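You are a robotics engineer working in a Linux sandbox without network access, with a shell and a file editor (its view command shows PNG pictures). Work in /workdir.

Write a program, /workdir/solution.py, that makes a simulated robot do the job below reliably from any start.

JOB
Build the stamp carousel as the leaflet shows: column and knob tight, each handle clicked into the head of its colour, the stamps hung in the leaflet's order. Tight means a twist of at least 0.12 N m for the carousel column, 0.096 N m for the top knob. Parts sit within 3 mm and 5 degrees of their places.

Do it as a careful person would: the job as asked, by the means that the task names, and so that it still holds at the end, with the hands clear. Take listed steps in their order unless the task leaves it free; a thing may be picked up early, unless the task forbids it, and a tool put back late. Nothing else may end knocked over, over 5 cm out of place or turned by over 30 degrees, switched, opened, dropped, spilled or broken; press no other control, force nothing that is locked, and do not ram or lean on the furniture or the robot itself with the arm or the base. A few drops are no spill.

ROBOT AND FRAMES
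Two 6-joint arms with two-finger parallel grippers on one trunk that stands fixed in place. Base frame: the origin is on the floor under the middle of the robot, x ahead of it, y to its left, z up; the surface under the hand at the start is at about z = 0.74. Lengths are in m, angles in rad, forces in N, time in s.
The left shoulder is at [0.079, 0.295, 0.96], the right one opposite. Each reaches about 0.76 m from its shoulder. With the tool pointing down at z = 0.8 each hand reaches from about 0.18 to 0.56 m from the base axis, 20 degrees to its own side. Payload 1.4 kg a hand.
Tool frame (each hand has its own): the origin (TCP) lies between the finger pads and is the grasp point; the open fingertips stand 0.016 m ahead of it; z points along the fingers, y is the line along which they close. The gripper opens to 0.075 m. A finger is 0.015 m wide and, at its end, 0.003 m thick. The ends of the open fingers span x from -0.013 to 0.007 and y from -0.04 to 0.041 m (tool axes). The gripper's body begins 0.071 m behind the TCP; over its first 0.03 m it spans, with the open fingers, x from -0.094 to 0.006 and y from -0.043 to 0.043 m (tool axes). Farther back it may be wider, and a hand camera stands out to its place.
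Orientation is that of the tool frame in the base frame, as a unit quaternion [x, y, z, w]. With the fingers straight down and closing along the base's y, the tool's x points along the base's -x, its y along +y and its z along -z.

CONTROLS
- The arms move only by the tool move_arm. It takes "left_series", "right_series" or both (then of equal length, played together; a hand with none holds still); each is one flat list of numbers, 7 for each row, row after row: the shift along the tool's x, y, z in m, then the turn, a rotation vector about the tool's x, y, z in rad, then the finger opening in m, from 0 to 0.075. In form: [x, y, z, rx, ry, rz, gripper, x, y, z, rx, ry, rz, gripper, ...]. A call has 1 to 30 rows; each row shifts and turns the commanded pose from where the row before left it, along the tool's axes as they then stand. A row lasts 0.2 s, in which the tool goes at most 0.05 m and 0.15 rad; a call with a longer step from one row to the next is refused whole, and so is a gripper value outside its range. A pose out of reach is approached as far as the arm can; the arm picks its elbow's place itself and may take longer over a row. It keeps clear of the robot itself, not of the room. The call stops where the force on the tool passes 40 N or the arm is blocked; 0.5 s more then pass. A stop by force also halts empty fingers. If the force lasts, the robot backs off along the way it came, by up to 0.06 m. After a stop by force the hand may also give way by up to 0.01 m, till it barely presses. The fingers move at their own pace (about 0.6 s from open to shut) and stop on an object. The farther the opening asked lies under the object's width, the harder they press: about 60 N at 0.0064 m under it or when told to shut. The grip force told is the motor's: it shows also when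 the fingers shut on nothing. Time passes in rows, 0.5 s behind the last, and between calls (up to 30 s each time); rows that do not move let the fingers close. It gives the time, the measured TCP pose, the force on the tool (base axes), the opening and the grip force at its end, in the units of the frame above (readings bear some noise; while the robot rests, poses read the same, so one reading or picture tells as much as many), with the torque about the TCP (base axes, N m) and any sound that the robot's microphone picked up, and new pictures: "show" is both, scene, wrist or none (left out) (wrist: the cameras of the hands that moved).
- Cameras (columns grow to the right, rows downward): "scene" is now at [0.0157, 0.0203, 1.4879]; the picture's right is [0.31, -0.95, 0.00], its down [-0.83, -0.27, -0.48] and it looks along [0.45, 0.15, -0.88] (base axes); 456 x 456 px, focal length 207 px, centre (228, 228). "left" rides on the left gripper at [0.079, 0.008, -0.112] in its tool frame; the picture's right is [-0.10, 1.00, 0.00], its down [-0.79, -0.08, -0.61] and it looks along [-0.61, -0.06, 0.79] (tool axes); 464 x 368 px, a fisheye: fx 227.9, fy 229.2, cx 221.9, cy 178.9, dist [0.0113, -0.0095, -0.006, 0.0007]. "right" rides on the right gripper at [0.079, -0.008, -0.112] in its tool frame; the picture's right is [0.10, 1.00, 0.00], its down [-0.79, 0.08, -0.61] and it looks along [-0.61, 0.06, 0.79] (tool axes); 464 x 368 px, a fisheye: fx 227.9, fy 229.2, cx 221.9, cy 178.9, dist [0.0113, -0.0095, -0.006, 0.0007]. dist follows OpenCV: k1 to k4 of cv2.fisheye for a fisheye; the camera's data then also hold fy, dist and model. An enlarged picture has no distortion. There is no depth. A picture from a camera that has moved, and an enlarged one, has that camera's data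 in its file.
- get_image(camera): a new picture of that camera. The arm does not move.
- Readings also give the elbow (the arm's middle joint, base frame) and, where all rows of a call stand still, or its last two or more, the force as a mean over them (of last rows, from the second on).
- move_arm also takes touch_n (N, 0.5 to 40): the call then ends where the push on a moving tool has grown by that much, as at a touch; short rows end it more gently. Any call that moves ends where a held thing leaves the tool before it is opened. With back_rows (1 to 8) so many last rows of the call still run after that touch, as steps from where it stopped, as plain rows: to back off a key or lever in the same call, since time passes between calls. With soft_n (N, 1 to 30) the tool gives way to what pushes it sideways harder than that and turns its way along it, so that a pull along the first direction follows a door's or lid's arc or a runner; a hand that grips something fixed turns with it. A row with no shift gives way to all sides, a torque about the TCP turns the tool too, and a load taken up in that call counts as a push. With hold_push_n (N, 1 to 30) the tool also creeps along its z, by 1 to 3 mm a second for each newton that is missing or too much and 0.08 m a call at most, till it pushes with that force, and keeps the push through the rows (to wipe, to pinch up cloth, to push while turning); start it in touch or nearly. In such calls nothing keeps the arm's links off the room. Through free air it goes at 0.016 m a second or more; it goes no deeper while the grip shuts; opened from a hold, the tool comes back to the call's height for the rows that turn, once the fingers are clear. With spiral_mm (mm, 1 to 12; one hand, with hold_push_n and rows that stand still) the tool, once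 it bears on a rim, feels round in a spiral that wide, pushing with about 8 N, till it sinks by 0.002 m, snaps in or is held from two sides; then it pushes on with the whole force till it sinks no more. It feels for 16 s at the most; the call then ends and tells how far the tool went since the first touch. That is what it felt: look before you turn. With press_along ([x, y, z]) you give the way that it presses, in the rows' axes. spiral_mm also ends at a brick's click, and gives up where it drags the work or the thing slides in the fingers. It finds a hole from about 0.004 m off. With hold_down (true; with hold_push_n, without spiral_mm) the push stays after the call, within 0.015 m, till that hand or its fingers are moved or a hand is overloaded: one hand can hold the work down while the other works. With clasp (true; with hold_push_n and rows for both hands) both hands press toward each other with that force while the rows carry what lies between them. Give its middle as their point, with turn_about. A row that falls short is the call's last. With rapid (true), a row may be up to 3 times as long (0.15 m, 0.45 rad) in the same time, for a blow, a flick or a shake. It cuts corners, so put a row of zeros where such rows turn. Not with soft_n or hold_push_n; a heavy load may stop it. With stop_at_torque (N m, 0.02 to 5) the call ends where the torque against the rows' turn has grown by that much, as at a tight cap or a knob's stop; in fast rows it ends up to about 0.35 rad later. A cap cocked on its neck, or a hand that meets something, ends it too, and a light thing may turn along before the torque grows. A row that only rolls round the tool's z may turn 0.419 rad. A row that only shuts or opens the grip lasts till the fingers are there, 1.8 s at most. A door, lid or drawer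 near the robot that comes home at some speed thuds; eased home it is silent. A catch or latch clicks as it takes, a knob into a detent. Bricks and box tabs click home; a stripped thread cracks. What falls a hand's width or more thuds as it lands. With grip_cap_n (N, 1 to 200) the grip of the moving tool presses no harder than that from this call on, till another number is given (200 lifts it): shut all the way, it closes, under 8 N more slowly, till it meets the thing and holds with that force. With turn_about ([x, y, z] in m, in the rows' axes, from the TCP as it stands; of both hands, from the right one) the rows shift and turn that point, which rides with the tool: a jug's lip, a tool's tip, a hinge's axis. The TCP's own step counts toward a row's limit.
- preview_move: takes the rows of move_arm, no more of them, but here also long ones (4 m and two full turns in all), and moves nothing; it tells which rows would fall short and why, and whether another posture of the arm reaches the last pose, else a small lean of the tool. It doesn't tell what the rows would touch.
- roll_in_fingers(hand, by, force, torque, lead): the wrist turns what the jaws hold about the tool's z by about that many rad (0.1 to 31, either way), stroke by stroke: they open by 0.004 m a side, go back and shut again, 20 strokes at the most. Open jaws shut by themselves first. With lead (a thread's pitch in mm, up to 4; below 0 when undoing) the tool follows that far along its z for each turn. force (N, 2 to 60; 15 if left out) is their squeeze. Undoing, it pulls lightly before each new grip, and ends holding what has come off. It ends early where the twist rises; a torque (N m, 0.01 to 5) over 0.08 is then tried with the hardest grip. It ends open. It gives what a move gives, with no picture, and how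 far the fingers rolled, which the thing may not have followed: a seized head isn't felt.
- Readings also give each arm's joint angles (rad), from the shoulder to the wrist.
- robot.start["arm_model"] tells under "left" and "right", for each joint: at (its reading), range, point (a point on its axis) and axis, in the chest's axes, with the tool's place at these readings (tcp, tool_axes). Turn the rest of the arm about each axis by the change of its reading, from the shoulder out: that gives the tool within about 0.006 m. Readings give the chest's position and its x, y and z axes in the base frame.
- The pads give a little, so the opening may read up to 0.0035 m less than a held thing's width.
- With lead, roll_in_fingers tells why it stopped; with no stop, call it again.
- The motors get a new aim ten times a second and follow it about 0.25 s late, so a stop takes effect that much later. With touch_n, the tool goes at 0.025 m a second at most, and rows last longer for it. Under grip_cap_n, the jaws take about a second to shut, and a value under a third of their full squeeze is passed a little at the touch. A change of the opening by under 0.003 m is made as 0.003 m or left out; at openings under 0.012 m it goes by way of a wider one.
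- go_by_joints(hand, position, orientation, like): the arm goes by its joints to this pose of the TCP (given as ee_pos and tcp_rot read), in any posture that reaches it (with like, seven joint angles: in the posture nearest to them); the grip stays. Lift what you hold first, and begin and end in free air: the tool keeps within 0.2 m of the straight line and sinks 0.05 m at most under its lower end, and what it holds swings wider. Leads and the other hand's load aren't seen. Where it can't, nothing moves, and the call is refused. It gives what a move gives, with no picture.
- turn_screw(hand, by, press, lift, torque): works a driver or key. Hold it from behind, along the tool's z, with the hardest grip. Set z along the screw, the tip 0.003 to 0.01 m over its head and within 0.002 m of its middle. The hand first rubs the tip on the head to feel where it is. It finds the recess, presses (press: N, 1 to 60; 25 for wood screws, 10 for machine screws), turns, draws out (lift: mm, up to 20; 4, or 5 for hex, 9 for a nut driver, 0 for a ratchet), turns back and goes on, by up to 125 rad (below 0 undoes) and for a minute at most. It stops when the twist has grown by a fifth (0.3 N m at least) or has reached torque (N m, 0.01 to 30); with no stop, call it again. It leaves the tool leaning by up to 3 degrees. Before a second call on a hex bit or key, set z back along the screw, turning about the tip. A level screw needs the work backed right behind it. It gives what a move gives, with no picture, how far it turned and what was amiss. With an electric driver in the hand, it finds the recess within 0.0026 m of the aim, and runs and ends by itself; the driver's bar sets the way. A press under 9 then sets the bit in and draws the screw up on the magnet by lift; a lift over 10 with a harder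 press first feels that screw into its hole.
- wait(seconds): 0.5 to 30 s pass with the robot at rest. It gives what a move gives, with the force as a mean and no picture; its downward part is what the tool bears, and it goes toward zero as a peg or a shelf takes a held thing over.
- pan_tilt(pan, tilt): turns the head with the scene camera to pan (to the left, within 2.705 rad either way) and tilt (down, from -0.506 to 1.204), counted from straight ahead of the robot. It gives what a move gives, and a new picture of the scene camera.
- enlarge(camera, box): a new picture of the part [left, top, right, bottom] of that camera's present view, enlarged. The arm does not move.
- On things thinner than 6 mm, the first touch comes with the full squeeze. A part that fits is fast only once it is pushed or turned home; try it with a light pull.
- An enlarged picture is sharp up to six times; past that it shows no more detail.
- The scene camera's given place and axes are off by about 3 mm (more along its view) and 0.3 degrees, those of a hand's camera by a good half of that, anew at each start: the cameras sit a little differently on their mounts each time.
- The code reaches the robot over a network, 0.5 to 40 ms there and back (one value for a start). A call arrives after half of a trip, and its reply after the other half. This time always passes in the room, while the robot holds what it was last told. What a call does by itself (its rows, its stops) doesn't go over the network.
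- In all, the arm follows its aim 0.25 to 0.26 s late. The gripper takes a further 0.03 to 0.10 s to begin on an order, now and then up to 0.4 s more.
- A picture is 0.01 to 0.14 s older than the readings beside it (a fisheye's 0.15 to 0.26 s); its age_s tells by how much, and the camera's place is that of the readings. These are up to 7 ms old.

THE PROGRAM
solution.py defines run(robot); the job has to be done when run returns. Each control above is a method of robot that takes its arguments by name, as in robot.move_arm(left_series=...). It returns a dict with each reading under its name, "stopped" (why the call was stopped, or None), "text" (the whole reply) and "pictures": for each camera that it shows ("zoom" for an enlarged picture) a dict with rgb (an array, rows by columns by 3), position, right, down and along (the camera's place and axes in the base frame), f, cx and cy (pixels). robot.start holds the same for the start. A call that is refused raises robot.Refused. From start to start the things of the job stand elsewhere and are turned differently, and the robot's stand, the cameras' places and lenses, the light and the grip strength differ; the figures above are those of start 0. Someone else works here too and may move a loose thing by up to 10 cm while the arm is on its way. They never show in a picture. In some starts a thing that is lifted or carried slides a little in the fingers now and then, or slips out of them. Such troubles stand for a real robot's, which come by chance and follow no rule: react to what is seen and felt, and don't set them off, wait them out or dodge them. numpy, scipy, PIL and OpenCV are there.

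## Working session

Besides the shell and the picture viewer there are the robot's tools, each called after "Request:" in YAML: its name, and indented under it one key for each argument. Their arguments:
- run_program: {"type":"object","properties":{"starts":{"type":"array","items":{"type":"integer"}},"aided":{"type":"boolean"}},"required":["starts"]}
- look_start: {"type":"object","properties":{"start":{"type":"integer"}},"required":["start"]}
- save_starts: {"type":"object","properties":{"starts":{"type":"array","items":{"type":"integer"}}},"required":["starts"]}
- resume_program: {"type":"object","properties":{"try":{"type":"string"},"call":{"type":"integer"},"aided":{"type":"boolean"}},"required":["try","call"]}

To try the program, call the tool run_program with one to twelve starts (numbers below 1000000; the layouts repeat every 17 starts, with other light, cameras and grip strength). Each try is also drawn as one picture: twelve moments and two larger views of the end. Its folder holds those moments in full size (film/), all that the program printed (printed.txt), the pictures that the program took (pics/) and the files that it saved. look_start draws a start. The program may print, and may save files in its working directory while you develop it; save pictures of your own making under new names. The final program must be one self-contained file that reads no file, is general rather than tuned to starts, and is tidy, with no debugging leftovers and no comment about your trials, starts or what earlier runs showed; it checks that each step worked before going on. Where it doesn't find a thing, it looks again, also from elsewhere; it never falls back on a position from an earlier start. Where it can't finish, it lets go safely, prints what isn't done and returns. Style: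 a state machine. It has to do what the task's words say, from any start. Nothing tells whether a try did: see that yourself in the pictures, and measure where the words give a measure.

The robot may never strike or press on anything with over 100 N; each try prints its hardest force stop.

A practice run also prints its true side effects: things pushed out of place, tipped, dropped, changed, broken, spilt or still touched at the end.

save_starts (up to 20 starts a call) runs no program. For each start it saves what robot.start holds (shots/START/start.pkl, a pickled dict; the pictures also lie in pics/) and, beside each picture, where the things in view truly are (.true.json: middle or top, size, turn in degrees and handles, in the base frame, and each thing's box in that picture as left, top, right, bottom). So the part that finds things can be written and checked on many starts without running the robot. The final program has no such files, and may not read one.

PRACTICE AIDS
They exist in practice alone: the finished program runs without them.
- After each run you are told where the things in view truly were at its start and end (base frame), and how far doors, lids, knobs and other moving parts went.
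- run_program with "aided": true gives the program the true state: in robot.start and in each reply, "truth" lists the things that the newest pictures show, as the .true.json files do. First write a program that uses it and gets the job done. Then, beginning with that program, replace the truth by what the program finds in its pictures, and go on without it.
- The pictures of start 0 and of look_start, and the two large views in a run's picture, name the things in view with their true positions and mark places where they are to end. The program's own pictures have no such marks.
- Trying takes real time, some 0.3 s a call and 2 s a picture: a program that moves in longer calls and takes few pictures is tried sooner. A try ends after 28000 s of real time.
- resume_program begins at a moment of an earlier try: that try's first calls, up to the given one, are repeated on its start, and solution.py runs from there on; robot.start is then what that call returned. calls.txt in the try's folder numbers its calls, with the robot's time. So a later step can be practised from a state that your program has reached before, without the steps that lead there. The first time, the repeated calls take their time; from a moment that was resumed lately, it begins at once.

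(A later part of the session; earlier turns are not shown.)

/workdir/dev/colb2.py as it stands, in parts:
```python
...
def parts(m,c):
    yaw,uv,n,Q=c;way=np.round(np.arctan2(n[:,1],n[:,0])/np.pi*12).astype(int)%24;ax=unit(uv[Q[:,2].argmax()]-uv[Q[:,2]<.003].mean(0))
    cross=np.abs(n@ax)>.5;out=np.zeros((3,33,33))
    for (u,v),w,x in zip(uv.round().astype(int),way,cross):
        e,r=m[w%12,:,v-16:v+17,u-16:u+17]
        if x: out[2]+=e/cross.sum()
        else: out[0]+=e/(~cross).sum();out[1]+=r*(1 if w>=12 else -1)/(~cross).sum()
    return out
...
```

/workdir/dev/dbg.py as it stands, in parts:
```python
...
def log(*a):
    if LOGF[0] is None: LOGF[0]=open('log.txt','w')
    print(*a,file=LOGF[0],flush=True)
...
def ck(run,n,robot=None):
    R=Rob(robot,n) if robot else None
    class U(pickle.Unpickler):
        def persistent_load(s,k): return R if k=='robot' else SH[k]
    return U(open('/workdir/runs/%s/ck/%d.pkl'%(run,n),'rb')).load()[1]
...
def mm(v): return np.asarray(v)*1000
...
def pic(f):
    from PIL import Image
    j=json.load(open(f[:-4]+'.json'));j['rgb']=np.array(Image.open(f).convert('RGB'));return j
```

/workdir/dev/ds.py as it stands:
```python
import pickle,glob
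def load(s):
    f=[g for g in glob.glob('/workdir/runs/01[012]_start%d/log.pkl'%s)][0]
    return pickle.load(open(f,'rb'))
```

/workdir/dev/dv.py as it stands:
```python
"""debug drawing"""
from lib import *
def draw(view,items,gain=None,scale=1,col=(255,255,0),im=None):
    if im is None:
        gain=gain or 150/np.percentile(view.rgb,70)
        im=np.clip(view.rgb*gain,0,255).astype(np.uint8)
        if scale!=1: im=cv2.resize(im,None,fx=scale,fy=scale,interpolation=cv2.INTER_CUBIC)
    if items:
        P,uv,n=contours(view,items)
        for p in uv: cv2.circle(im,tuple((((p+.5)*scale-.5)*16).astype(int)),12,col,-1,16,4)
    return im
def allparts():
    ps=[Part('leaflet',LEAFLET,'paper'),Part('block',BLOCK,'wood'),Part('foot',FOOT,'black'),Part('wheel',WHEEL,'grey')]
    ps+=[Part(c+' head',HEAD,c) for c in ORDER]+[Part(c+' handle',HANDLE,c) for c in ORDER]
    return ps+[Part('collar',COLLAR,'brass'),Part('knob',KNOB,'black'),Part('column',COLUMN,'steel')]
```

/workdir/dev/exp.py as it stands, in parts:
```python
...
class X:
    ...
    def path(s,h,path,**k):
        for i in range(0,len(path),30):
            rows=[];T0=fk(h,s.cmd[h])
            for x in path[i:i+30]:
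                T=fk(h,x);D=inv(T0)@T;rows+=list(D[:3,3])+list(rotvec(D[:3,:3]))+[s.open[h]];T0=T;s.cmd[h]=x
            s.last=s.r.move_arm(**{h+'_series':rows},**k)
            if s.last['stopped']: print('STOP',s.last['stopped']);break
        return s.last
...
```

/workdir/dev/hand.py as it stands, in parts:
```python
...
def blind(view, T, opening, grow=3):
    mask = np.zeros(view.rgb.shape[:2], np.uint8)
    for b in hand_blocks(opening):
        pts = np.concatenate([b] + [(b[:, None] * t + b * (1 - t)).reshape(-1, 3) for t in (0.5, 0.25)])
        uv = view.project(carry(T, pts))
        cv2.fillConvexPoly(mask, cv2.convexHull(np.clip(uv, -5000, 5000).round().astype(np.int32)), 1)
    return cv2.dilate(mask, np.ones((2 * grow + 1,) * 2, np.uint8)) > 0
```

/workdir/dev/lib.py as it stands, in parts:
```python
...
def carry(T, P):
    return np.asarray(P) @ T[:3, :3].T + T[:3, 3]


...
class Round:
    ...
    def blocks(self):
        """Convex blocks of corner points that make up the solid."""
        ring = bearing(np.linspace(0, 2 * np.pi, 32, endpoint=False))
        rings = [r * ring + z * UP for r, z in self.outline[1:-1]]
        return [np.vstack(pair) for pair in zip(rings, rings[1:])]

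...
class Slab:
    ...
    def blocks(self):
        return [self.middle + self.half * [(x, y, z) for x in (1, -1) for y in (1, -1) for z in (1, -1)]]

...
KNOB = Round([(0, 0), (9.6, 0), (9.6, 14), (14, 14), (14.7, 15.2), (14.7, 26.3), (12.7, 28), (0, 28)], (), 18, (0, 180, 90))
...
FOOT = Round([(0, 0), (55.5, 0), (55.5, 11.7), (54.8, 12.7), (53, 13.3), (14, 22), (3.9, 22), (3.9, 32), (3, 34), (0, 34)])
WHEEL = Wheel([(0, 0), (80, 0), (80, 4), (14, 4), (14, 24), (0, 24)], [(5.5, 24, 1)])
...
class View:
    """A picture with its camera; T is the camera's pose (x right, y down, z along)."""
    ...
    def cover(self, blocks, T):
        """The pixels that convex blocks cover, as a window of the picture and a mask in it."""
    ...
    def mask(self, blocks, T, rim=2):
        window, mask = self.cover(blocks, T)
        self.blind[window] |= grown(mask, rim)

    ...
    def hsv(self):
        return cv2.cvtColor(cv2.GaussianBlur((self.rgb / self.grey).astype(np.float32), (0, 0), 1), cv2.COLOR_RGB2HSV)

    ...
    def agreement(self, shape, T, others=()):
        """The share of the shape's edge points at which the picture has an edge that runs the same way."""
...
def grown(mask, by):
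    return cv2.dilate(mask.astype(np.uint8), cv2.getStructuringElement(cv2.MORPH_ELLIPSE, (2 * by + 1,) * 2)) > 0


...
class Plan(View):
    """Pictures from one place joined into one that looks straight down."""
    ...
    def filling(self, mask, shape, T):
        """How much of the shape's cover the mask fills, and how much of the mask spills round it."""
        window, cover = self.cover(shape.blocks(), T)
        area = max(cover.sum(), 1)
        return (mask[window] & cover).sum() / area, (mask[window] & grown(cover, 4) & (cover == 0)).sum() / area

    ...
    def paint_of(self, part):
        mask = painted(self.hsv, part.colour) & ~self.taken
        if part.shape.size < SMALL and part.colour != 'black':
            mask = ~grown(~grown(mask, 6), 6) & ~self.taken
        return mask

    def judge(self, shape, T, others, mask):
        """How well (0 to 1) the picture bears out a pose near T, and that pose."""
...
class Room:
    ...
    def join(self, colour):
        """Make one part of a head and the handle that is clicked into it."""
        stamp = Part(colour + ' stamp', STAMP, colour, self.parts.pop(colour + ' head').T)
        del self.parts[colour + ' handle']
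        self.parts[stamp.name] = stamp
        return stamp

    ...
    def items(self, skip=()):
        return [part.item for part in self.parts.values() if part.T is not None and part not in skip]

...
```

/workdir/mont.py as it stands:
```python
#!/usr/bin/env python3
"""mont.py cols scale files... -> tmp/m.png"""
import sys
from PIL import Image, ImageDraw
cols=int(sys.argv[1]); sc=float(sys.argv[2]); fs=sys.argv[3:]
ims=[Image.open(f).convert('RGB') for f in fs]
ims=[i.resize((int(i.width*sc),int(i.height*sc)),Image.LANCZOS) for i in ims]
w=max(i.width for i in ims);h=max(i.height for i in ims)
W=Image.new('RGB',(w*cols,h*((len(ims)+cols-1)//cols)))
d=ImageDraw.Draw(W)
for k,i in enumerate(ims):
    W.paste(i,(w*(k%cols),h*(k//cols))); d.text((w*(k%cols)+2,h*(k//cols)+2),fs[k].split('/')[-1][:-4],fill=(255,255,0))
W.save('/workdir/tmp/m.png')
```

Request:
resume_program:
  try: "047_start2"
  call: 325

```text
start 2: the program ran to its end; ended at 692 s after 25 calls; force stops 0; side effects: none; picture: runs/049_start2/film.png
truly, at the start (base frame, m): carousel foot middle [0.458, 0.078, 0.757], turned -3.0 degrees; stamp wheel middle [0.541, 0.35, 0.752], turned 18.0 degrees; brass collar middle [0.531, 0.2, 0.745], turned -131.0 degrees; stamp head middle [0.332, 0.068, 0.752], turned -180.0 degrees; stamp head middle [0.369, -0.306, 0.752], turned 154.0 degrees; stamp head middle [0.425, -0.206, 0.752], turned 147.0 degrees; stamp head middle [0.441, -0.298, 0.752], turned 47.0 degrees; stamp head middle [0.402, -0.15, 0.752], turned 63.0 degrees; stamp head middle [0.525, -0.02, 0.752], turned -129.0 degrees; carousel column middle [0.629, 0.118, 0.751], turned -155.0 degrees; top knob middle [0.578, 0.147, 0.754], turned -72.0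 degrees; stamp handle middle [0.535, -0.306, 0.752], turned -5.0 degrees; stamp handle middle [0.438, -0.091, 0.752], turned -45.0 degrees; stamp handle middle [0.616, -0.018, 0.752], turned 52.0 degrees; stamp handle middle [0.334, 0.232, 0.752], turned 64.0 degrees; stamp handle middle [0.693, -0.263, 0.752], turned 140.0 degrees
truly, at the end (base frame, m): carousel foot middle [0.384, 0.326, 0.757], turned -12.0 degrees; stamp wheel middle [0.384, 0.326, 0.869], turned 13.0 degrees; brass collar middle [0.384, 0.326, 0.887], turned -39.0 degrees; stamp head middle [0.332, 0.068, 0.752], turned -180.0 degrees; stamp head middle [0.369, -0.306, 0.752], turned 154.0 degrees; stamp head middle [0.425, -0.206, 0.752], turned 147.0 degrees; stamp head middle [0.441, -0.298, 0.752], turned 47.0 degrees; stamp head middle [0.402, -0.15, 0.752], turned 63.0 degrees; stamp head middle [0.525, -0.02, 0.752], turned -129.0 degrees; carousel column middle [0.384, 0.326, 0.833], turned -67.0 degrees; top knob middle [0.578, 0.147, 0.754], turned -72.0 degrees; stamp handle middle [0.535, -0.306, 0.752], turned -5.0 degrees; stamp handle middle [0.438, -0.091, 0.752], turned -45.0 degrees; stamp handle middle [0.616, -0.018, 0.752], turned 52.0 degrees; stamp handle middle [0.36, -0.096, 0.752], turned -133.0 degrees; stamp handle middle [0.693, -0.263, 0.752], turned 140.0 degrees
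30 aim-goal [-15.   31.6 -14.8   9.4 -15.8 -13.3] q-goal [-11.3  15.2 -21.4   8.3  -7.9   3.2] 671.5
wait aim-goal [-15.   31.6 -14.8   9.4 -15.8 -13.3] q-goal [-11.3  15.5 -18.2   7.7  -8.   -1.6] 672.5
wait aim-goal [-15.   31.6 -14.8   9.4 -15.8 -13.3] q-goal [-11.2  15.5 -18.    7.8  -8.2  -2.6] 673.5
dwell aim-goal [-15.   31.6 -14.8   9.4 -15.8 -13.3] q-goal [-11.2  15.6 -17.9   7.7  -8.2  -2.6] 674.4
rest aim-goal [0. 0. 0. 0. 0. 0.] q-goal [-5.  13.7  6.2  2.9 -5.4 -1.7] 675.1
wait aim-goal [0. 0. 0. 0. 0. 0.] q-goal [-4.8 13.6  6.2  3.1 -5.2 -1.8] 676.1
step aim-goal [  0. -30.   0.   0.   0.   0.] q-goal [ -4.7  11.6 -32.7  13.2  -6.   -1.2] 676.9
wait aim-goal [  0. -30.   0.   0.   0.   0.] q-goal [ -4.5  11.2 -28.8  13.   -5.3  -1.4] 677.9
step aim-goal [  0. -60.   0.   0.   0.   0.] q-goal [ -5.1 -27.  -11.7  11.7  -5.4  -1. ] 678.6
wait aim-goal [  0. -60.   0.   0.   0.   0.] q-goal [ -4.4 -34.6  -4.4   4.7  -6.   -2.2] 679.6
step aim-goal [0. 0. 0. 0. 0. 0.] q-goal [ -4.8 -13.9 -14.4   0.9  -6.2  -1.2] 680.3
wait aim-goal [0. 0. 0. 0. 0. 0.] q-goal [ -4.7 -10.3 -15.1   5.3  -6.7  -1.2] 681.3
step aim-goal [ 0. 30.  0.  0.  0.  0.] q-goal [ -6.5  19.4 -23.4   5.9  -5.   -0.3] 682.0
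wait aim-goal [ 0. 30.  0.  0.  0.  0.] q-goal [ -7.2  19.8 -23.4   5.8  -5.1   1. ] 683.0
step aim-goal [0. 0. 0. 0. 0. 0.] q-goal [ -4.6  31.1 -45.7  23.7  -6.   -1.8] 683.7
wait aim-goal [0. 0. 0. 0. 0. 0.] q-goal [ -4.3  30.4 -20.8  14.8  -5.7  -0.7] 684.7
step aim-goal [ 0.  0. 30.  0.  0.  0.] q-goal [-4.8 35.  16.9 16.2 -5.3 -0.5] 685.4
wait aim-goal [ 0.  0. 30.  0.  0.  0.] q-goal [-4.5 32.9 19.  11.5 -4.3 -0.8] 686.4
step aim-goal [0. 0. 0. 0. 0. 0.] q-goal [ -3.7  21.9 -30.2   9.9  -5.6  -0.9] 687.1
wait aim-goal [0. 0. 0. 0. 0. 0.] q-goal [ -3.4  21.9 -32.3  16.8  -6.2  -1. ] 688.1
step aim-goal [  0.   0. -30.   0.   0.   0.] q-goal [ -3.7  22.6 -52.8  18.8  -6.   -0.9] 688.8
wait aim-goal [  0.   0. -30.   0.   0.   0.] q-goal [ -3.7  21.9 -49.7  15.4  -6.   -0.7] 689.8
step aim-goal [0. 0. 0. 0. 0. 0.] q-goal [ -3.3  23.6 -34.9  16.1  -6.3  -1.3] 690.5
wait aim-goal [0. 0. 0. 0. 0. 0.] q-goal [ -3.3  23.6 -34.9  16.1  -6.3  -1.3] 691.5
```

```bash
cd /workdir/runs/047_start10; sed -n '/== \[119\]/,/== \[330\]/p' log.txt | grep -v twist | grep -v 'lower 2[0-9]' | cut -c1-110 | head -75; ls v | tail -14 | tr '\n' ' '
```

```text
== [119] MOUNT ['column']  robot 267 s, real 334 s
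  [119] take column left grip 0 lean 0 merit -0.20 at [316.3  79.7 800. ]
  [120] locate(0) 0.84 [ 0.4 -0.4  0.6 -1.8 -2.2 -4.9]
  [120] sight column 0.90 [-0.1  0.5 -0.  -0. ]
  [121] settle(0) [-0.2 -0.2  0.3  1.4 -0.1 -0.4]
  [123] settle(1) [-0.3  0.4  0.1  3.6 -1.5 -0.8]
  [124] took: opening 17.3 (width 18.0)
  [126] locate(0) 0.86 [-0.1 -0.7 -0.1 -0.8  0.5 -0.9]
  [127] hold 0.84 [-0.9 -0.2 -0.   3.3  0.4  0. ]
  [128] lower 39.3 () -> [ 0.7  0.8 40.8] [-1.9 -1. ]
  [138] lower 30.3 (1.0,) -> [ 2.2 -0.6 33. ] [-7.   2.6]
  [139] lower 39.3 () -> [-0.8  0.7 40. ] [1.5 0.9]
  [143] lower 30.3 (1.0,) -> [ 0.5  0.1 32.4] [ 1.1 -0.4]
  [144] lower 39.3 () -> [-1.4 -0.1 39.8] [ 4.1 -0.3]
  [145] locate(0) 0.84 [ 0.5  0.4 -0.3  0.8 -0.1  1.2]
  [146] hold 0.89 [-0.2  0.4 -0.   2.2  1.3  0. ]
  [147] lower 39.3 () -> [-0.2  0.4 40.3] [-2.5  0.3]
  [152] lower 30.3 (1.0,) -> [ 1.9  0.1 32.5] [-4.9 -2.3]
  [153] lower 39.3 () -> [-1.1  0.4 38.5] [ 5.9 -0.1]
  [162] lower 30.3 (1.0,) -> [ 0.6  0.5 31.1] [-3.  1.]
== [163] TIGHTEN ['column']  robot 355 s, real 440 s
== [243] LOOK ['wheel']  robot 548 s, real 673 s
  [253] sight foot 0.99 [-0.2 -0.1  0.   0. ]
== [253] MOUNT ['wheel']  robot 553 s, real 682 s
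  [253] take wheel left grip 0 lean 0 merit -0.40 at [447.9 459.7 740. ]
  [254] locate(0) 0.96 [-0.6 -0.6  0.2 -1.4  1.4  0.5]
  [254] sight wheel 0.96 [-0.  -0.  -0.  -1.2]
  [258] settle(3) [-1.5 -1.   0.1 -0.4  2.5  4.3]
  [261] settle(2) [-0.9 -0.4  0.1 -0.6  3.2  5.9]
  [262] took: opening 27.0 (width 28.0)
  [265] locate(0) 0.76 [-0.1  0.4  0.2  0.7  0.6  1.3]
  [266] hold 0.96 [-0.1  0.1 -0.   0.3  0.7 -1.1]
  [267] lower 135.0 () -> [  1.    0.5 136.2] [-7.1  0.9]
  [277] lower 126.0 (1.0,) -> [  0.5   1.7 130.9] [-9.7 -9.2]
  [278] lower 135.0 () -> [  0.4   1.1 135.1] [-5.6 -2.4]
  [281] lower 126.0 (1.0,) -> [ -0.5  -0.8 124.2] [5.2 1.8]
  [282] lower 94.0 (1,) -> [ 0.5 -0.7 94.9] [0.7 2.2]
  [285] locate(0) 0.71 [-0.3  0.   0.5 -1.9 -2.   1.1]
  [285] sight wheel 0.96 [ 0.   0.   0.  60.1]
== [285] LOOK ['collar']  robot 621 s, real 763 s
  [295] sight foot 0.91 [ 0.6  0.   0.  -0.1]
  [295] sought knob: None
  [296] locate(0) 0.93 [ 0.6  0.9  0.6 -0.6 -0.4  1.6]
  [299] sought knob: (array([482.4, 612.2, 758. ]), 'tilt 0', None)
== [299] MOUNT ['collar']  robot 635 s, real 784 s
  [299] take collar left grip 0 lean 0 merit -0.63 at [276.1 337.  745.5]
  [300] locate(0) 0.90 [ 0.1  0.2  0.1  0.1 -3.   1.6]
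  [300] sight collar 0.89 [ 0.1 -0.1 -0.  -0. ]
  [303] settle(2) [-0.2 -0.4 -0.3 -0.3  2.8 -0.2]
  [306] settle(2) [ 0.3 -0.2  0.4  2.7 -4.1 -1.7]
  [307] took: opening 21.2 (width 23.8)
  [310] locate(0) 0.92 [ 0.8  0.2  0.8 -0.6 -4.2  0.6]
  [311] hold 0.86 [ 0.4  0.2 -0.   0.2  0.  -0. ]
  [312] lower 135.0 () -> [  0.1  -0.1 135.4] [-0.3  2.9]
  [319] lower 126.0 (1.0,) -> [ -0.1   0.5 122.6] [ 4.7 -4.7]
  [320] lower 118.0 (1,) -> [  0.1  -0.1 120.1] [-2.2 -2.9]
  [323] locate(0) 0.88 [-0.5  0.  -0.1  0.2  0.7 -1. ]
  [323] sight collar 0.90 [-0.   0.  -0.  -0.8]
== [323] LOOK ['knob']  robot 687 s, real 851 s
  [333] sight foot 0.89 [-0.   0.1  0.   1. ]
  [333] sought knob: None
  [334] locate(0) 0.90 [ 0.9  0.1  0.7 -1.3 -3.3 -0.2]
  [337] sought knob: (array([401.6, 613.4, 758. ]), 'tilt 0', None)
== [337] MOUNT ['knob']  robot 702 s, real 871 s
!! [337] Setback: no way to take the knob
== [337] RECOVER ['knob']  robot 702 s, real 889 s
== [337] LOOK ['knob']  robot 702 s, real 889 s
  [347] sight foot 0.90 [-0.  -0.   0.   0.1]
  [347] sought knob: None
  [348] locate(0) 0.93 [-0.2  0.5  0.3 -1.   0.2 -1. ]
  [351] sought knob: (array([482.9, 612.1, 758. ]), 'tilt 0', None)
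== [351] MOUNT ['knob']  robot 735 s, real 921 s
!! [351] Setback: no way to take the knob
== [351] RECOVER ['knob']  robot 735 s, real 938 s
== [351] LOOK ['knob']  robot 735 s, real 938 s
0333_0.jpg 0337_0.jpg 0347_0.jpg 0351_0.jpg 0361_0.jpg 0365_0.jpg 0375_0.jpg 0379_0.jpg 0389_0.jpg 0393_0.jpg 0403_0.jpg 0407_0.jpg 0417_0.jpg 0421_0.jpg 
```

```bash
cd /workdir/runs/047_start10; python3 - <<'E'
import cv2,numpy as np
a=[cv2.imread('v/%s_0.jpg'%n)[250:800,0:600] for n in ('0253','0295','0299')]
cv2.imwrite('/workdir/tmp/m.png',np.hstack(a))
E
```

```text
(no output)
```

View /workdir/tmp/m.png

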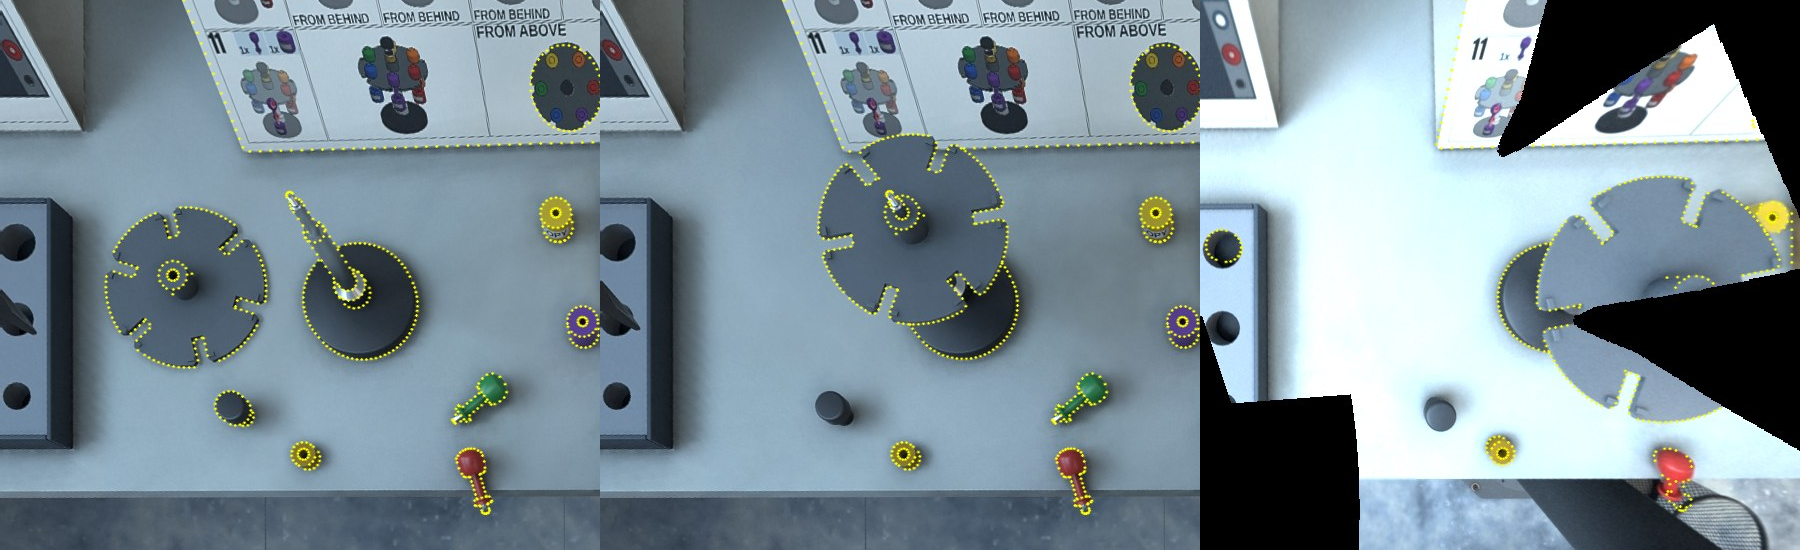

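```bash
cd /workdir/dev; cat > t8.py <<'E'
from dbg import *
import glob
def plans(run):
    D='/workdir/runs/%s/pics/'%run
    files=sorted(glob.glob(D+'*.png'),key=lambda f:int(os.path.basename(f).split('_')[0]))
    scenes=[i for i,f in enumerate(files) if 'scene' in f][1:]
    looks=[int(l.split()[1][1:-1]) for l in open('/workdir/runs/%s/log.txt'%run) if l.startswith('==') and ' LOOK ' in l]
    return {n:files[i:i+9] for n,i in zip(looks,scenes)}
if __name__=='__main__':
  run='047_start10';P=plans(run)
  for n in (243,285):
    J=ck(run,n);plan=Plan([View(pic(f)) for f in P[n]]);k=J.room['knob'];mask=plan.paint_of(k)
    m,T=plan.judge(*k.item,J.room.items([k]),mask);w,cov=plan.cover(KNOB.blocks(),T)
    h=plan.hsv[w][cov>0]
    print(n,m,plan.filling(mask,KNOB,T),plan.agreement(KNOB,T),plan.grey,np.percentile(h[:,2],[10,50,90])*100,np.percentile(h[:,1],[10,50,90])*100,np.median(plan.hsv[w][cov==0][:,2]))
    im=np.hstack([plan.rgb[w],255*np.dstack([mask[w]]*3),draw(plan,[(KNOB,T)],scale=1)[w]]).astype(np.uint8)
    cv2.imwrite('/workdir/tmp/k%d.png'%n,cv2.resize(im,None,fx=6,fy=6,interpolation=cv2.INTER_NEAREST)[...,::-1])
E
python3 t8.py; python3 /workdir/mont.py 1 1 /workdir/tmp/k243.png /workdir/tmp/k285.png; cat t4.py
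```

```text
243 0.7331931206376973 (np.float64(0.6347826086956522), np.float64(0.03285024154589372)) 0.9019938679898034 [ 91.1 102.3 111.7] [28.7 52.4 70.9] [ 8.9 15.2 16.6] 1.1790513
285 0.5104994958792297 (np.float64(0.4405797101449275), np.float64(0.020289855072463767)) 0.9024349743998608 [ 84.7  94.  101.3] [31.3 57.4 77.9] [11.1 17.2 18.6] 1.2923962
from lib import *; from ds import load
import sys,time,pickle
for s in map(int,sys.argv[1:]):
    L=load(s);t=time.time();plan=Plan([View(p) for p in L if p['tag'] in('wide','map','leaflet')]);R=Room();t1=time.time()-t
    old=dict(pickle.load(open('/workdir/tmp/map_%d.pkl'%s,'rb')));M=[];bad=[]
    for part in R.parts.values():
        holes=[R['block'].T@pose(p=(x,y,.006)) for x,y,_,_ in BLOCK.marks] if part.shape is HANDLE else []
        m,part.T=plan.find(part,R.items([part]),holes);M.append(m);plan.claim(*part.item)
        d=norm(part.place-carry(old[part.name],part.shape.bulb))+.03*norm(part.T[:3,2]-old[part.name][:3,2])
        if d>.002: bad.append((part.name,round(d*1e3,1)))
    t2=time.time()-t
    F=[plan.find(p,R.items())[0] for p in R.loose()]
    print(s,'%.1f %.1fs'%(t1,t2),' '.join('%2d'%(100*m) for m in M),'| false',' '.join('%2d'%(100*m) for m in F),bad,flush=True)
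```

View /workdir/tmp/m.png

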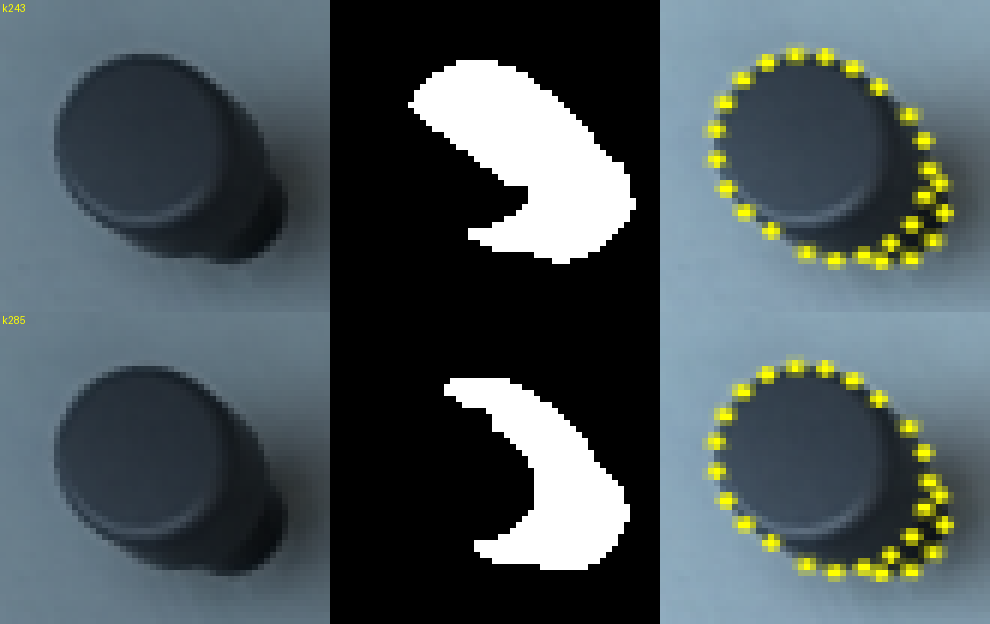

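```bash
cd /workdir/runs; for r in 046_start0 047_start2 047_start7 047_start10; do echo "--- $r"; grep -hE "lower [0-9.]+ \((1|1.0|3.0),\)" $r/log.txt | sed 's/  */ /g; s/\] \[.*$/]/; s/ lower//' | paste -sd'|' ; done; grep -hE "wheel tilt|heard|lower 13.7" 047_start7/log.txt | sed 's/  */ /g' | cut -c1-150 | tail -42
```

```text
--- 046_start0
 [85] 30.3 (1.0,) -> [-0.6 -0.4 34. ]| [91] 30.3 (1.0,) -> [ 1.1 0.4 29.2]| [92] 26.3 (3.0,) -> [ 1.3 0.7 27. ]| [194] 126.0 (1.0,) -> [ 0.9 0.3 124.9]| [195] 94.0 (1,) -> [ 0.1 0.4 94.8]| [224] 126.0 (1.0,) -> [ -0.1 0.1 124. ]| [225] 118.0 (1,) -> [ -0.2 0.3 120.2]| [275] 138.0 (1.0,) -> [ -1.2 -0.3 138.5]| [276] 134.0 (3.0,) -> [ -1.3 -0.3 138.4]| [420] 19.7 (1.0,) -> [-1.5 0.4 19.4]| [536] 19.7 (1.0,) -> [ 0.7 2.1 24.2]| [542] 19.7 (1.0,) -> [-0.1 -1.9 15.4]| [634] 19.7 (1.0,) -> [-0.4 -1.6 15.4]| [719] 19.7 (1.0,) -> [-2.4 2.6 17.2]| [847] 19.7 (1.0,) -> [-0.6 -2.6 15.2]| [935] 19.7 (1.0,) -> [-1.6 3.4 14.9]
--- 047_start2
 [166] 30.3 (1.0,) -> [ 0.3 -0.5 29.7]| [167] 26.3 (3.0,) -> [ 0. -0.4 27. ]| [274] 126.0 (1.0,) -> [ -0.5 -0.3 123.9]| [275] 94.0 (1,) -> [-0.3 0.4 95.3]| [311] 126.0 (1.0,) -> [ -0.1 -0. 123.6]| [312] 118.0 (1,) -> [ -0.8 0.1 119.2]| [349] 138.0 (1.0,) -> [ 0.6 -0.4 136.7]| [350] 134.0 (3.0,) -> [ 0.2 0.2 133.4]
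--- 047_start7
 [114] 30.3 (1.0,) -> [ 0.8 0.1 28.9]| [115] 26.3 (3.0,) -> [-0.7 -0.1 26.7]| [225] 126.0 (1.0,) -> [ 0.4 -0.7 123.8]| [226] 94.0 (1,) -> [ 0.3 -0.6 95.7]| [257] 126.0 (1.0,) -> [ -0.5 -0.1 123.3]| [258] 118.0 (1,) -> [ -0.4 0.3 119.3]| [289] 138.0 (1.0,) -> [ 0.4 0.1 143.2]| [297] 138.0 (1.0,) -> [ -0.2 -0.5 143.2]| [306] 138.0 (1.0,) -> [ 0.7 -0. 143.1]| [312] 138.0 (1.0,) -> [ 0.2 1.9 138.6]| [313] 134.0 (3.0,) -> [ -0. 1. 138.6]| [476] 19.7 (1.0,) -> [-3.3 -3.4 15. ]| [477] 14.7 (1.0,) -> [-2.9 -1.7 15.1]| [531] 19.7 (1.0,) -> [-2.1 -1.7 15.7]| [532] 14.7 (1.0,) -> [-1.8 0.2 15.8]| [614] 19.7 (1.0,) -> [-2.7 1. 14.8]| [615] 14.7 (1.0,) -> [-1.2 0.6 14.8]| [706] 19.7 (1.0,) -> [-2. 2.3 15.2]| [707] 14.7 (1.0,) -> [-1.2 2.3 15.3]| [833] 19.7 (1.0,) -> [-2.5 -1.8 15.4]| [834] 14.7 (1.0,) -> [-2.6 -1.8 15.3]| [913] 19.7 (1.0,) -> [-1.8 -2.6 15.4]| [914] 14.7 (1.0,) -> [-1.4 -1.7 15.5]
--- 047_start10
 [138] 30.3 (1.0,) -> [ 2.2 -0.6 33. ]| [143] 30.3 (1.0,) -> [ 0.5 0.1 32.4]| [152] 30.3 (1.0,) -> [ 1.9 0.1 32.5]| [162] 30.3 (1.0,) -> [ 0.6 0.5 31.1]| [163] 26.3 (3.0,) -> [ 0.7 -1. 25.7]| [277] 126.0 (1.0,) -> [ 0.5 1.7 130.9]| [281] 126.0 (1.0,) -> [ -0.5 -0.8 124.2]| [282] 94.0 (1,) -> [ 0.5 -0.7 94.9]| [319] 126.0 (1.0,) -> [ -0.1 0.5 122.6]| [320] 118.0 (1,) -> [ 0.1 -0.1 120.1]
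 [496] lower 13.7 (8,) -> [ 0.6 -0.8 14.4] [-3.3 1.4]
 [497] heard: snap
 [497] lower 13.7 (14,) -> [ 1. -1.5 13.5] [-4.2 2.2]
 [518] wheel tilt 34 stamps [0.9 0.5 0. ]
 [545] wheel tilt 35 stamps [0.9 0.6 0. ]
 [550] lower 13.7 (8,) -> [ 1.7 -1.2 15.1] [-4. 4.]
 [551] heard: snap
 [551] lower 13.7 (14,) -> [ 1.3 -2.9 14.2] [-10.3 5.4]
 [575] wheel tilt 49 stamps [1. 0.6 0. ] [0.7 0.2 0. ]
 [598] wheel tilt 50 stamps [1. 0.6 0. ] [0.7 0.2 0. ]
 [628] wheel tilt 50 stamps [1. 0.6 0. ] [0.8 0.2 0. ]
 [636] lower 13.7 (8,) -> [ 2.2 0.9 14.6] [-8.5 4.6]
 [637] heard: snap
 [637] lower 13.7 (14,) -> [ 3.7 0.1 13.3] [-11.6 -2.4]
 [663] wheel tilt 51 stamps [1. 0.6 0. ] [0.7 0.2 0. ] [ 0.8 -0.2 0. ]
 [689] wheel tilt 51 stamps [1. 0.6 0. ] [0.7 0.2 0. ] [ 0.8 -0.2 0. ]
 [720] wheel tilt 51 stamps [1. 0.6 0. ] [0.7 0.2 0. ] [ 0.8 -0.3 0. ]
 [727] lower 13.7 (8,) -> [ 1. 0.6 15.4] [-2.8 1.9]
 [728] heard: snap
 [728] lower 13.7 (14,) -> [ 1.2 0.8 14.8] [-4.1 -3.6]
 [741] wheel tilt 51 stamps [1. 0.6 0. ] [0.7 0.2 0. ] [ 0.8 -0.3 0. ]
 [773] wheel tilt 48 stamps [1. 0.7 0. ] [0.6 0.3 0. ] [ 0.8 -0.1 0. ] [-1. 0.3 0. ]
 [795] wheel tilt 48 stamps [1. 0.7 0. ] [0.6 0.3 0. ] [ 0.8 -0.1 0. ] [-0.9 0.2 0. ]
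 [816] wheel tilt 48 stamps [0.9 0.7 0. ] [0.6 0.3 0. ] [ 0.8 -0.1 0. ] [-0.9 0.1 0. ]
 [847] wheel tilt 48 stamps [0.9 0.7 0. ] [0.7 0.4 0. ] [ 0.8 -0.1 0. ] [-0.9 0.1 0. ]
 [854] lower 13.7 (8,) -> [ 1.2 0.1 14.6] [-2.8 1.2]
 [855] heard: snap
 [855] lower 13.7 (14,) -> [ 2.5 -1.2 13.5] [-7.9 4.3]
 [879] wheel tilt 5 stamps [0.9 0.6 0. ] [0.6 0.3 0. ] [0.6 0. 0. ] [-0.9 0.4 0. ] [-0.8 0.4 0. ]
 [900] wheel tilt 5 stamps [0.9 0.6 0. ] [0.6 0.4 0. ] [0.7 0. 0. ] [-0.9 0.3 0. ] [-0.9 0.3 0. ]
 [927] wheel tilt 4 stamps [0.9 0.7 0. ] [0.6 0.4 0. ] [ 0.8 -0. 0. ] [-0.8 0.2 0. ] [-0.9 0.2 0. ]
 [934] lower 13.7 (8,) -> [ 0.5 -0.7 14.5] [-1.7 1.3]
 [935] heard: snap
 [935] lower 13.7 (14,) -> [ 1.3 -1.6 13.6] [-3.1 4.2]
 [957] wheel tilt 3 stamps [0.9 0.6 0. ] [0.6 0.4 0. ] [ 0.8 -0. 0. ] [-0.8 0.1 0. ] [-0.9 0.2 0. ] [-0.7 0.9 0. ]
```

```bash
cd /workdir/dev; cat > t9.py <<'E'
from dbg import *
from ds import load
from t8 import plans
def level(plan):
    hsv=cv2.cvtColor((plan.rgb[::8,::8]/plan.grey).astype(np.float32),cv2.COLOR_RGB2HSV);V=hsv[...,2];L=np.ones_like(V)
    for k in range(4):
        w=(np.exp(-(np.log(V/L+1e-6)/.2)**2-(hsv[...,1]/.12)**2)*~plan.blind[::8,::8]).astype(np.float32)
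        L=(cv2.GaussianBlur(w*V,(0,0),7)+1e-3)/(cv2.GaussianBlur(w,(0,0),7)+1e-3)
    return cv2.resize(L,tuple(plan.size))
ims=[]
def rep(tag,plan,M):
    L=level(plan);out=[]
    for n,sh in (('knob',KNOB),('foot',FOOT),('wheel',WHEEL)):
        w,cov=plan.cover(sh.blocks(),M[n]);V=plan.hsv[w][...,2];ring=grown(cov,4)&(cov==0)
        out.append('%s glob %2d loc %2d ring %2d'%(n,100*np.percentile(V[cov>0],75),100*np.percentile((V/L[w])[cov>0],75),100*np.percentile((V/L[w])[ring],20)))
    pts=np.array([carry(T,(0,0,0))[:2] for n,T in M.items() if n not in('knob','leaflet','column')],np.float32)
    print(tag,' | '.join(out),'away %.0f'%mm(-cv2.pointPolygonTest(cv2.convexHull(pts),tuple(map(float,M['knob'][:2,3])),True)))
    ims.append(cv2.resize(np.clip(plan.rgb/plan.grey/L[...,None]*128,0,255).astype(np.uint8),None,fx=.3,fy=.3,interpolation=cv2.INTER_AREA))
for s in range(17):
    plan=Plan([View(p) for p in load(s) if p['tag'] in('wide','map','leaflet')]);rep(s,plan,dict(pickle.load(open('/workdir/tmp/map_%d.pkl'%s,'rb'))))
run='047_start10';J=ck(run,285);rep('x',Plan([View(pic(f)) for f in plans(run)[285]]),{n:p.T for n,p in J.room.parts.items()})
cv2.imwrite('/workdir/tmp/m.png',np.vstack([np.hstack(ims[k:k+5]) for k in (0,5,10,13)])[...,::-1])
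E
python3 t9.py
```

```text
0 knob glob 41 loc 42 ring 26 | foot glob 54 loc 44 ring 48 | wheel glob 85 loc 66 ring 76 away -61
1 knob glob 45 loc 41 ring 63 | foot glob 43 loc 42 ring 58 | wheel glob 69 loc 64 ring 71 away -26
2 knob glob 40 loc 40 ring 58 | foot glob 44 loc 42 ring 55 | wheel glob 62 loc 64 ring 72 away -18
3 knob glob 49 loc 46 ring 61 | foot glob 47 loc 43 ring 69 | wheel glob 76 loc 66 ring 85 away -30
4 knob glob 46 loc 42 ring 61 | foot glob 51 loc 43 ring 53 | wheel glob 81 loc 65 ring 73 away -9
5 knob glob 45 loc 44 ring 66 | foot glob 47 loc 43 ring 62 | wheel glob 75 loc 66 ring 80 away -73
6 knob glob 41 loc 39 ring 62 | foot glob 45 loc 42 ring 49 | wheel glob 71 loc 66 ring 71 away 109
7 knob glob 50 loc 51 ring 67 | foot glob 44 loc 42 ring 53 | wheel glob 63 loc 65 ring 69 away 108
8 knob glob 50 loc 41 ring 62 | foot glob 50 loc 42 ring 51 | wheel glob 82 loc 63 ring 74 away -56
9 knob glob 41 loc 41 ring 64 | foot glob 45 loc 43 ring 53 | wheel glob 64 loc 64 ring 71 away -37
10 knob glob 54 loc 44 ring 65 | foot glob 50 loc 43 ring 51 | wheel glob 78 loc 65 ring 75 away -58
11 knob glob 54 loc 44 ring 62 | foot glob 52 loc 44 ring 54 | wheel glob 77 loc 63 ring 79 away 27
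12 knob glob 51 loc 42 ring 65 | foot glob 48 loc 43 ring 54 | wheel glob 77 loc 65 ring 79 away 71
13 knob glob 41 loc 42 ring 65 | foot glob 46 loc 43 ring 55 | wheel glob 63 loc 61 ring 70 away -22
14 knob glob 47 loc 42 ring 62 | foot glob 48 loc 41 ring 55 | wheel glob 80 loc 66 ring 80 away 37
15 knob glob 47 loc 42 ring 61 | foot glob 49 loc 42 ring 54 | wheel glob 75 loc 63 ring 79 away 75
16 knob glob 48 loc 42 ring 62 | foot glob 48 loc 43 ring 51 | wheel glob 67 loc 63 ring 76 away -54
x knob glob 64 loc 47 ring 62 | foot glob 82 loc 66 ring 46 | wheel glob 85 loc 67 ring 58 away 76
```

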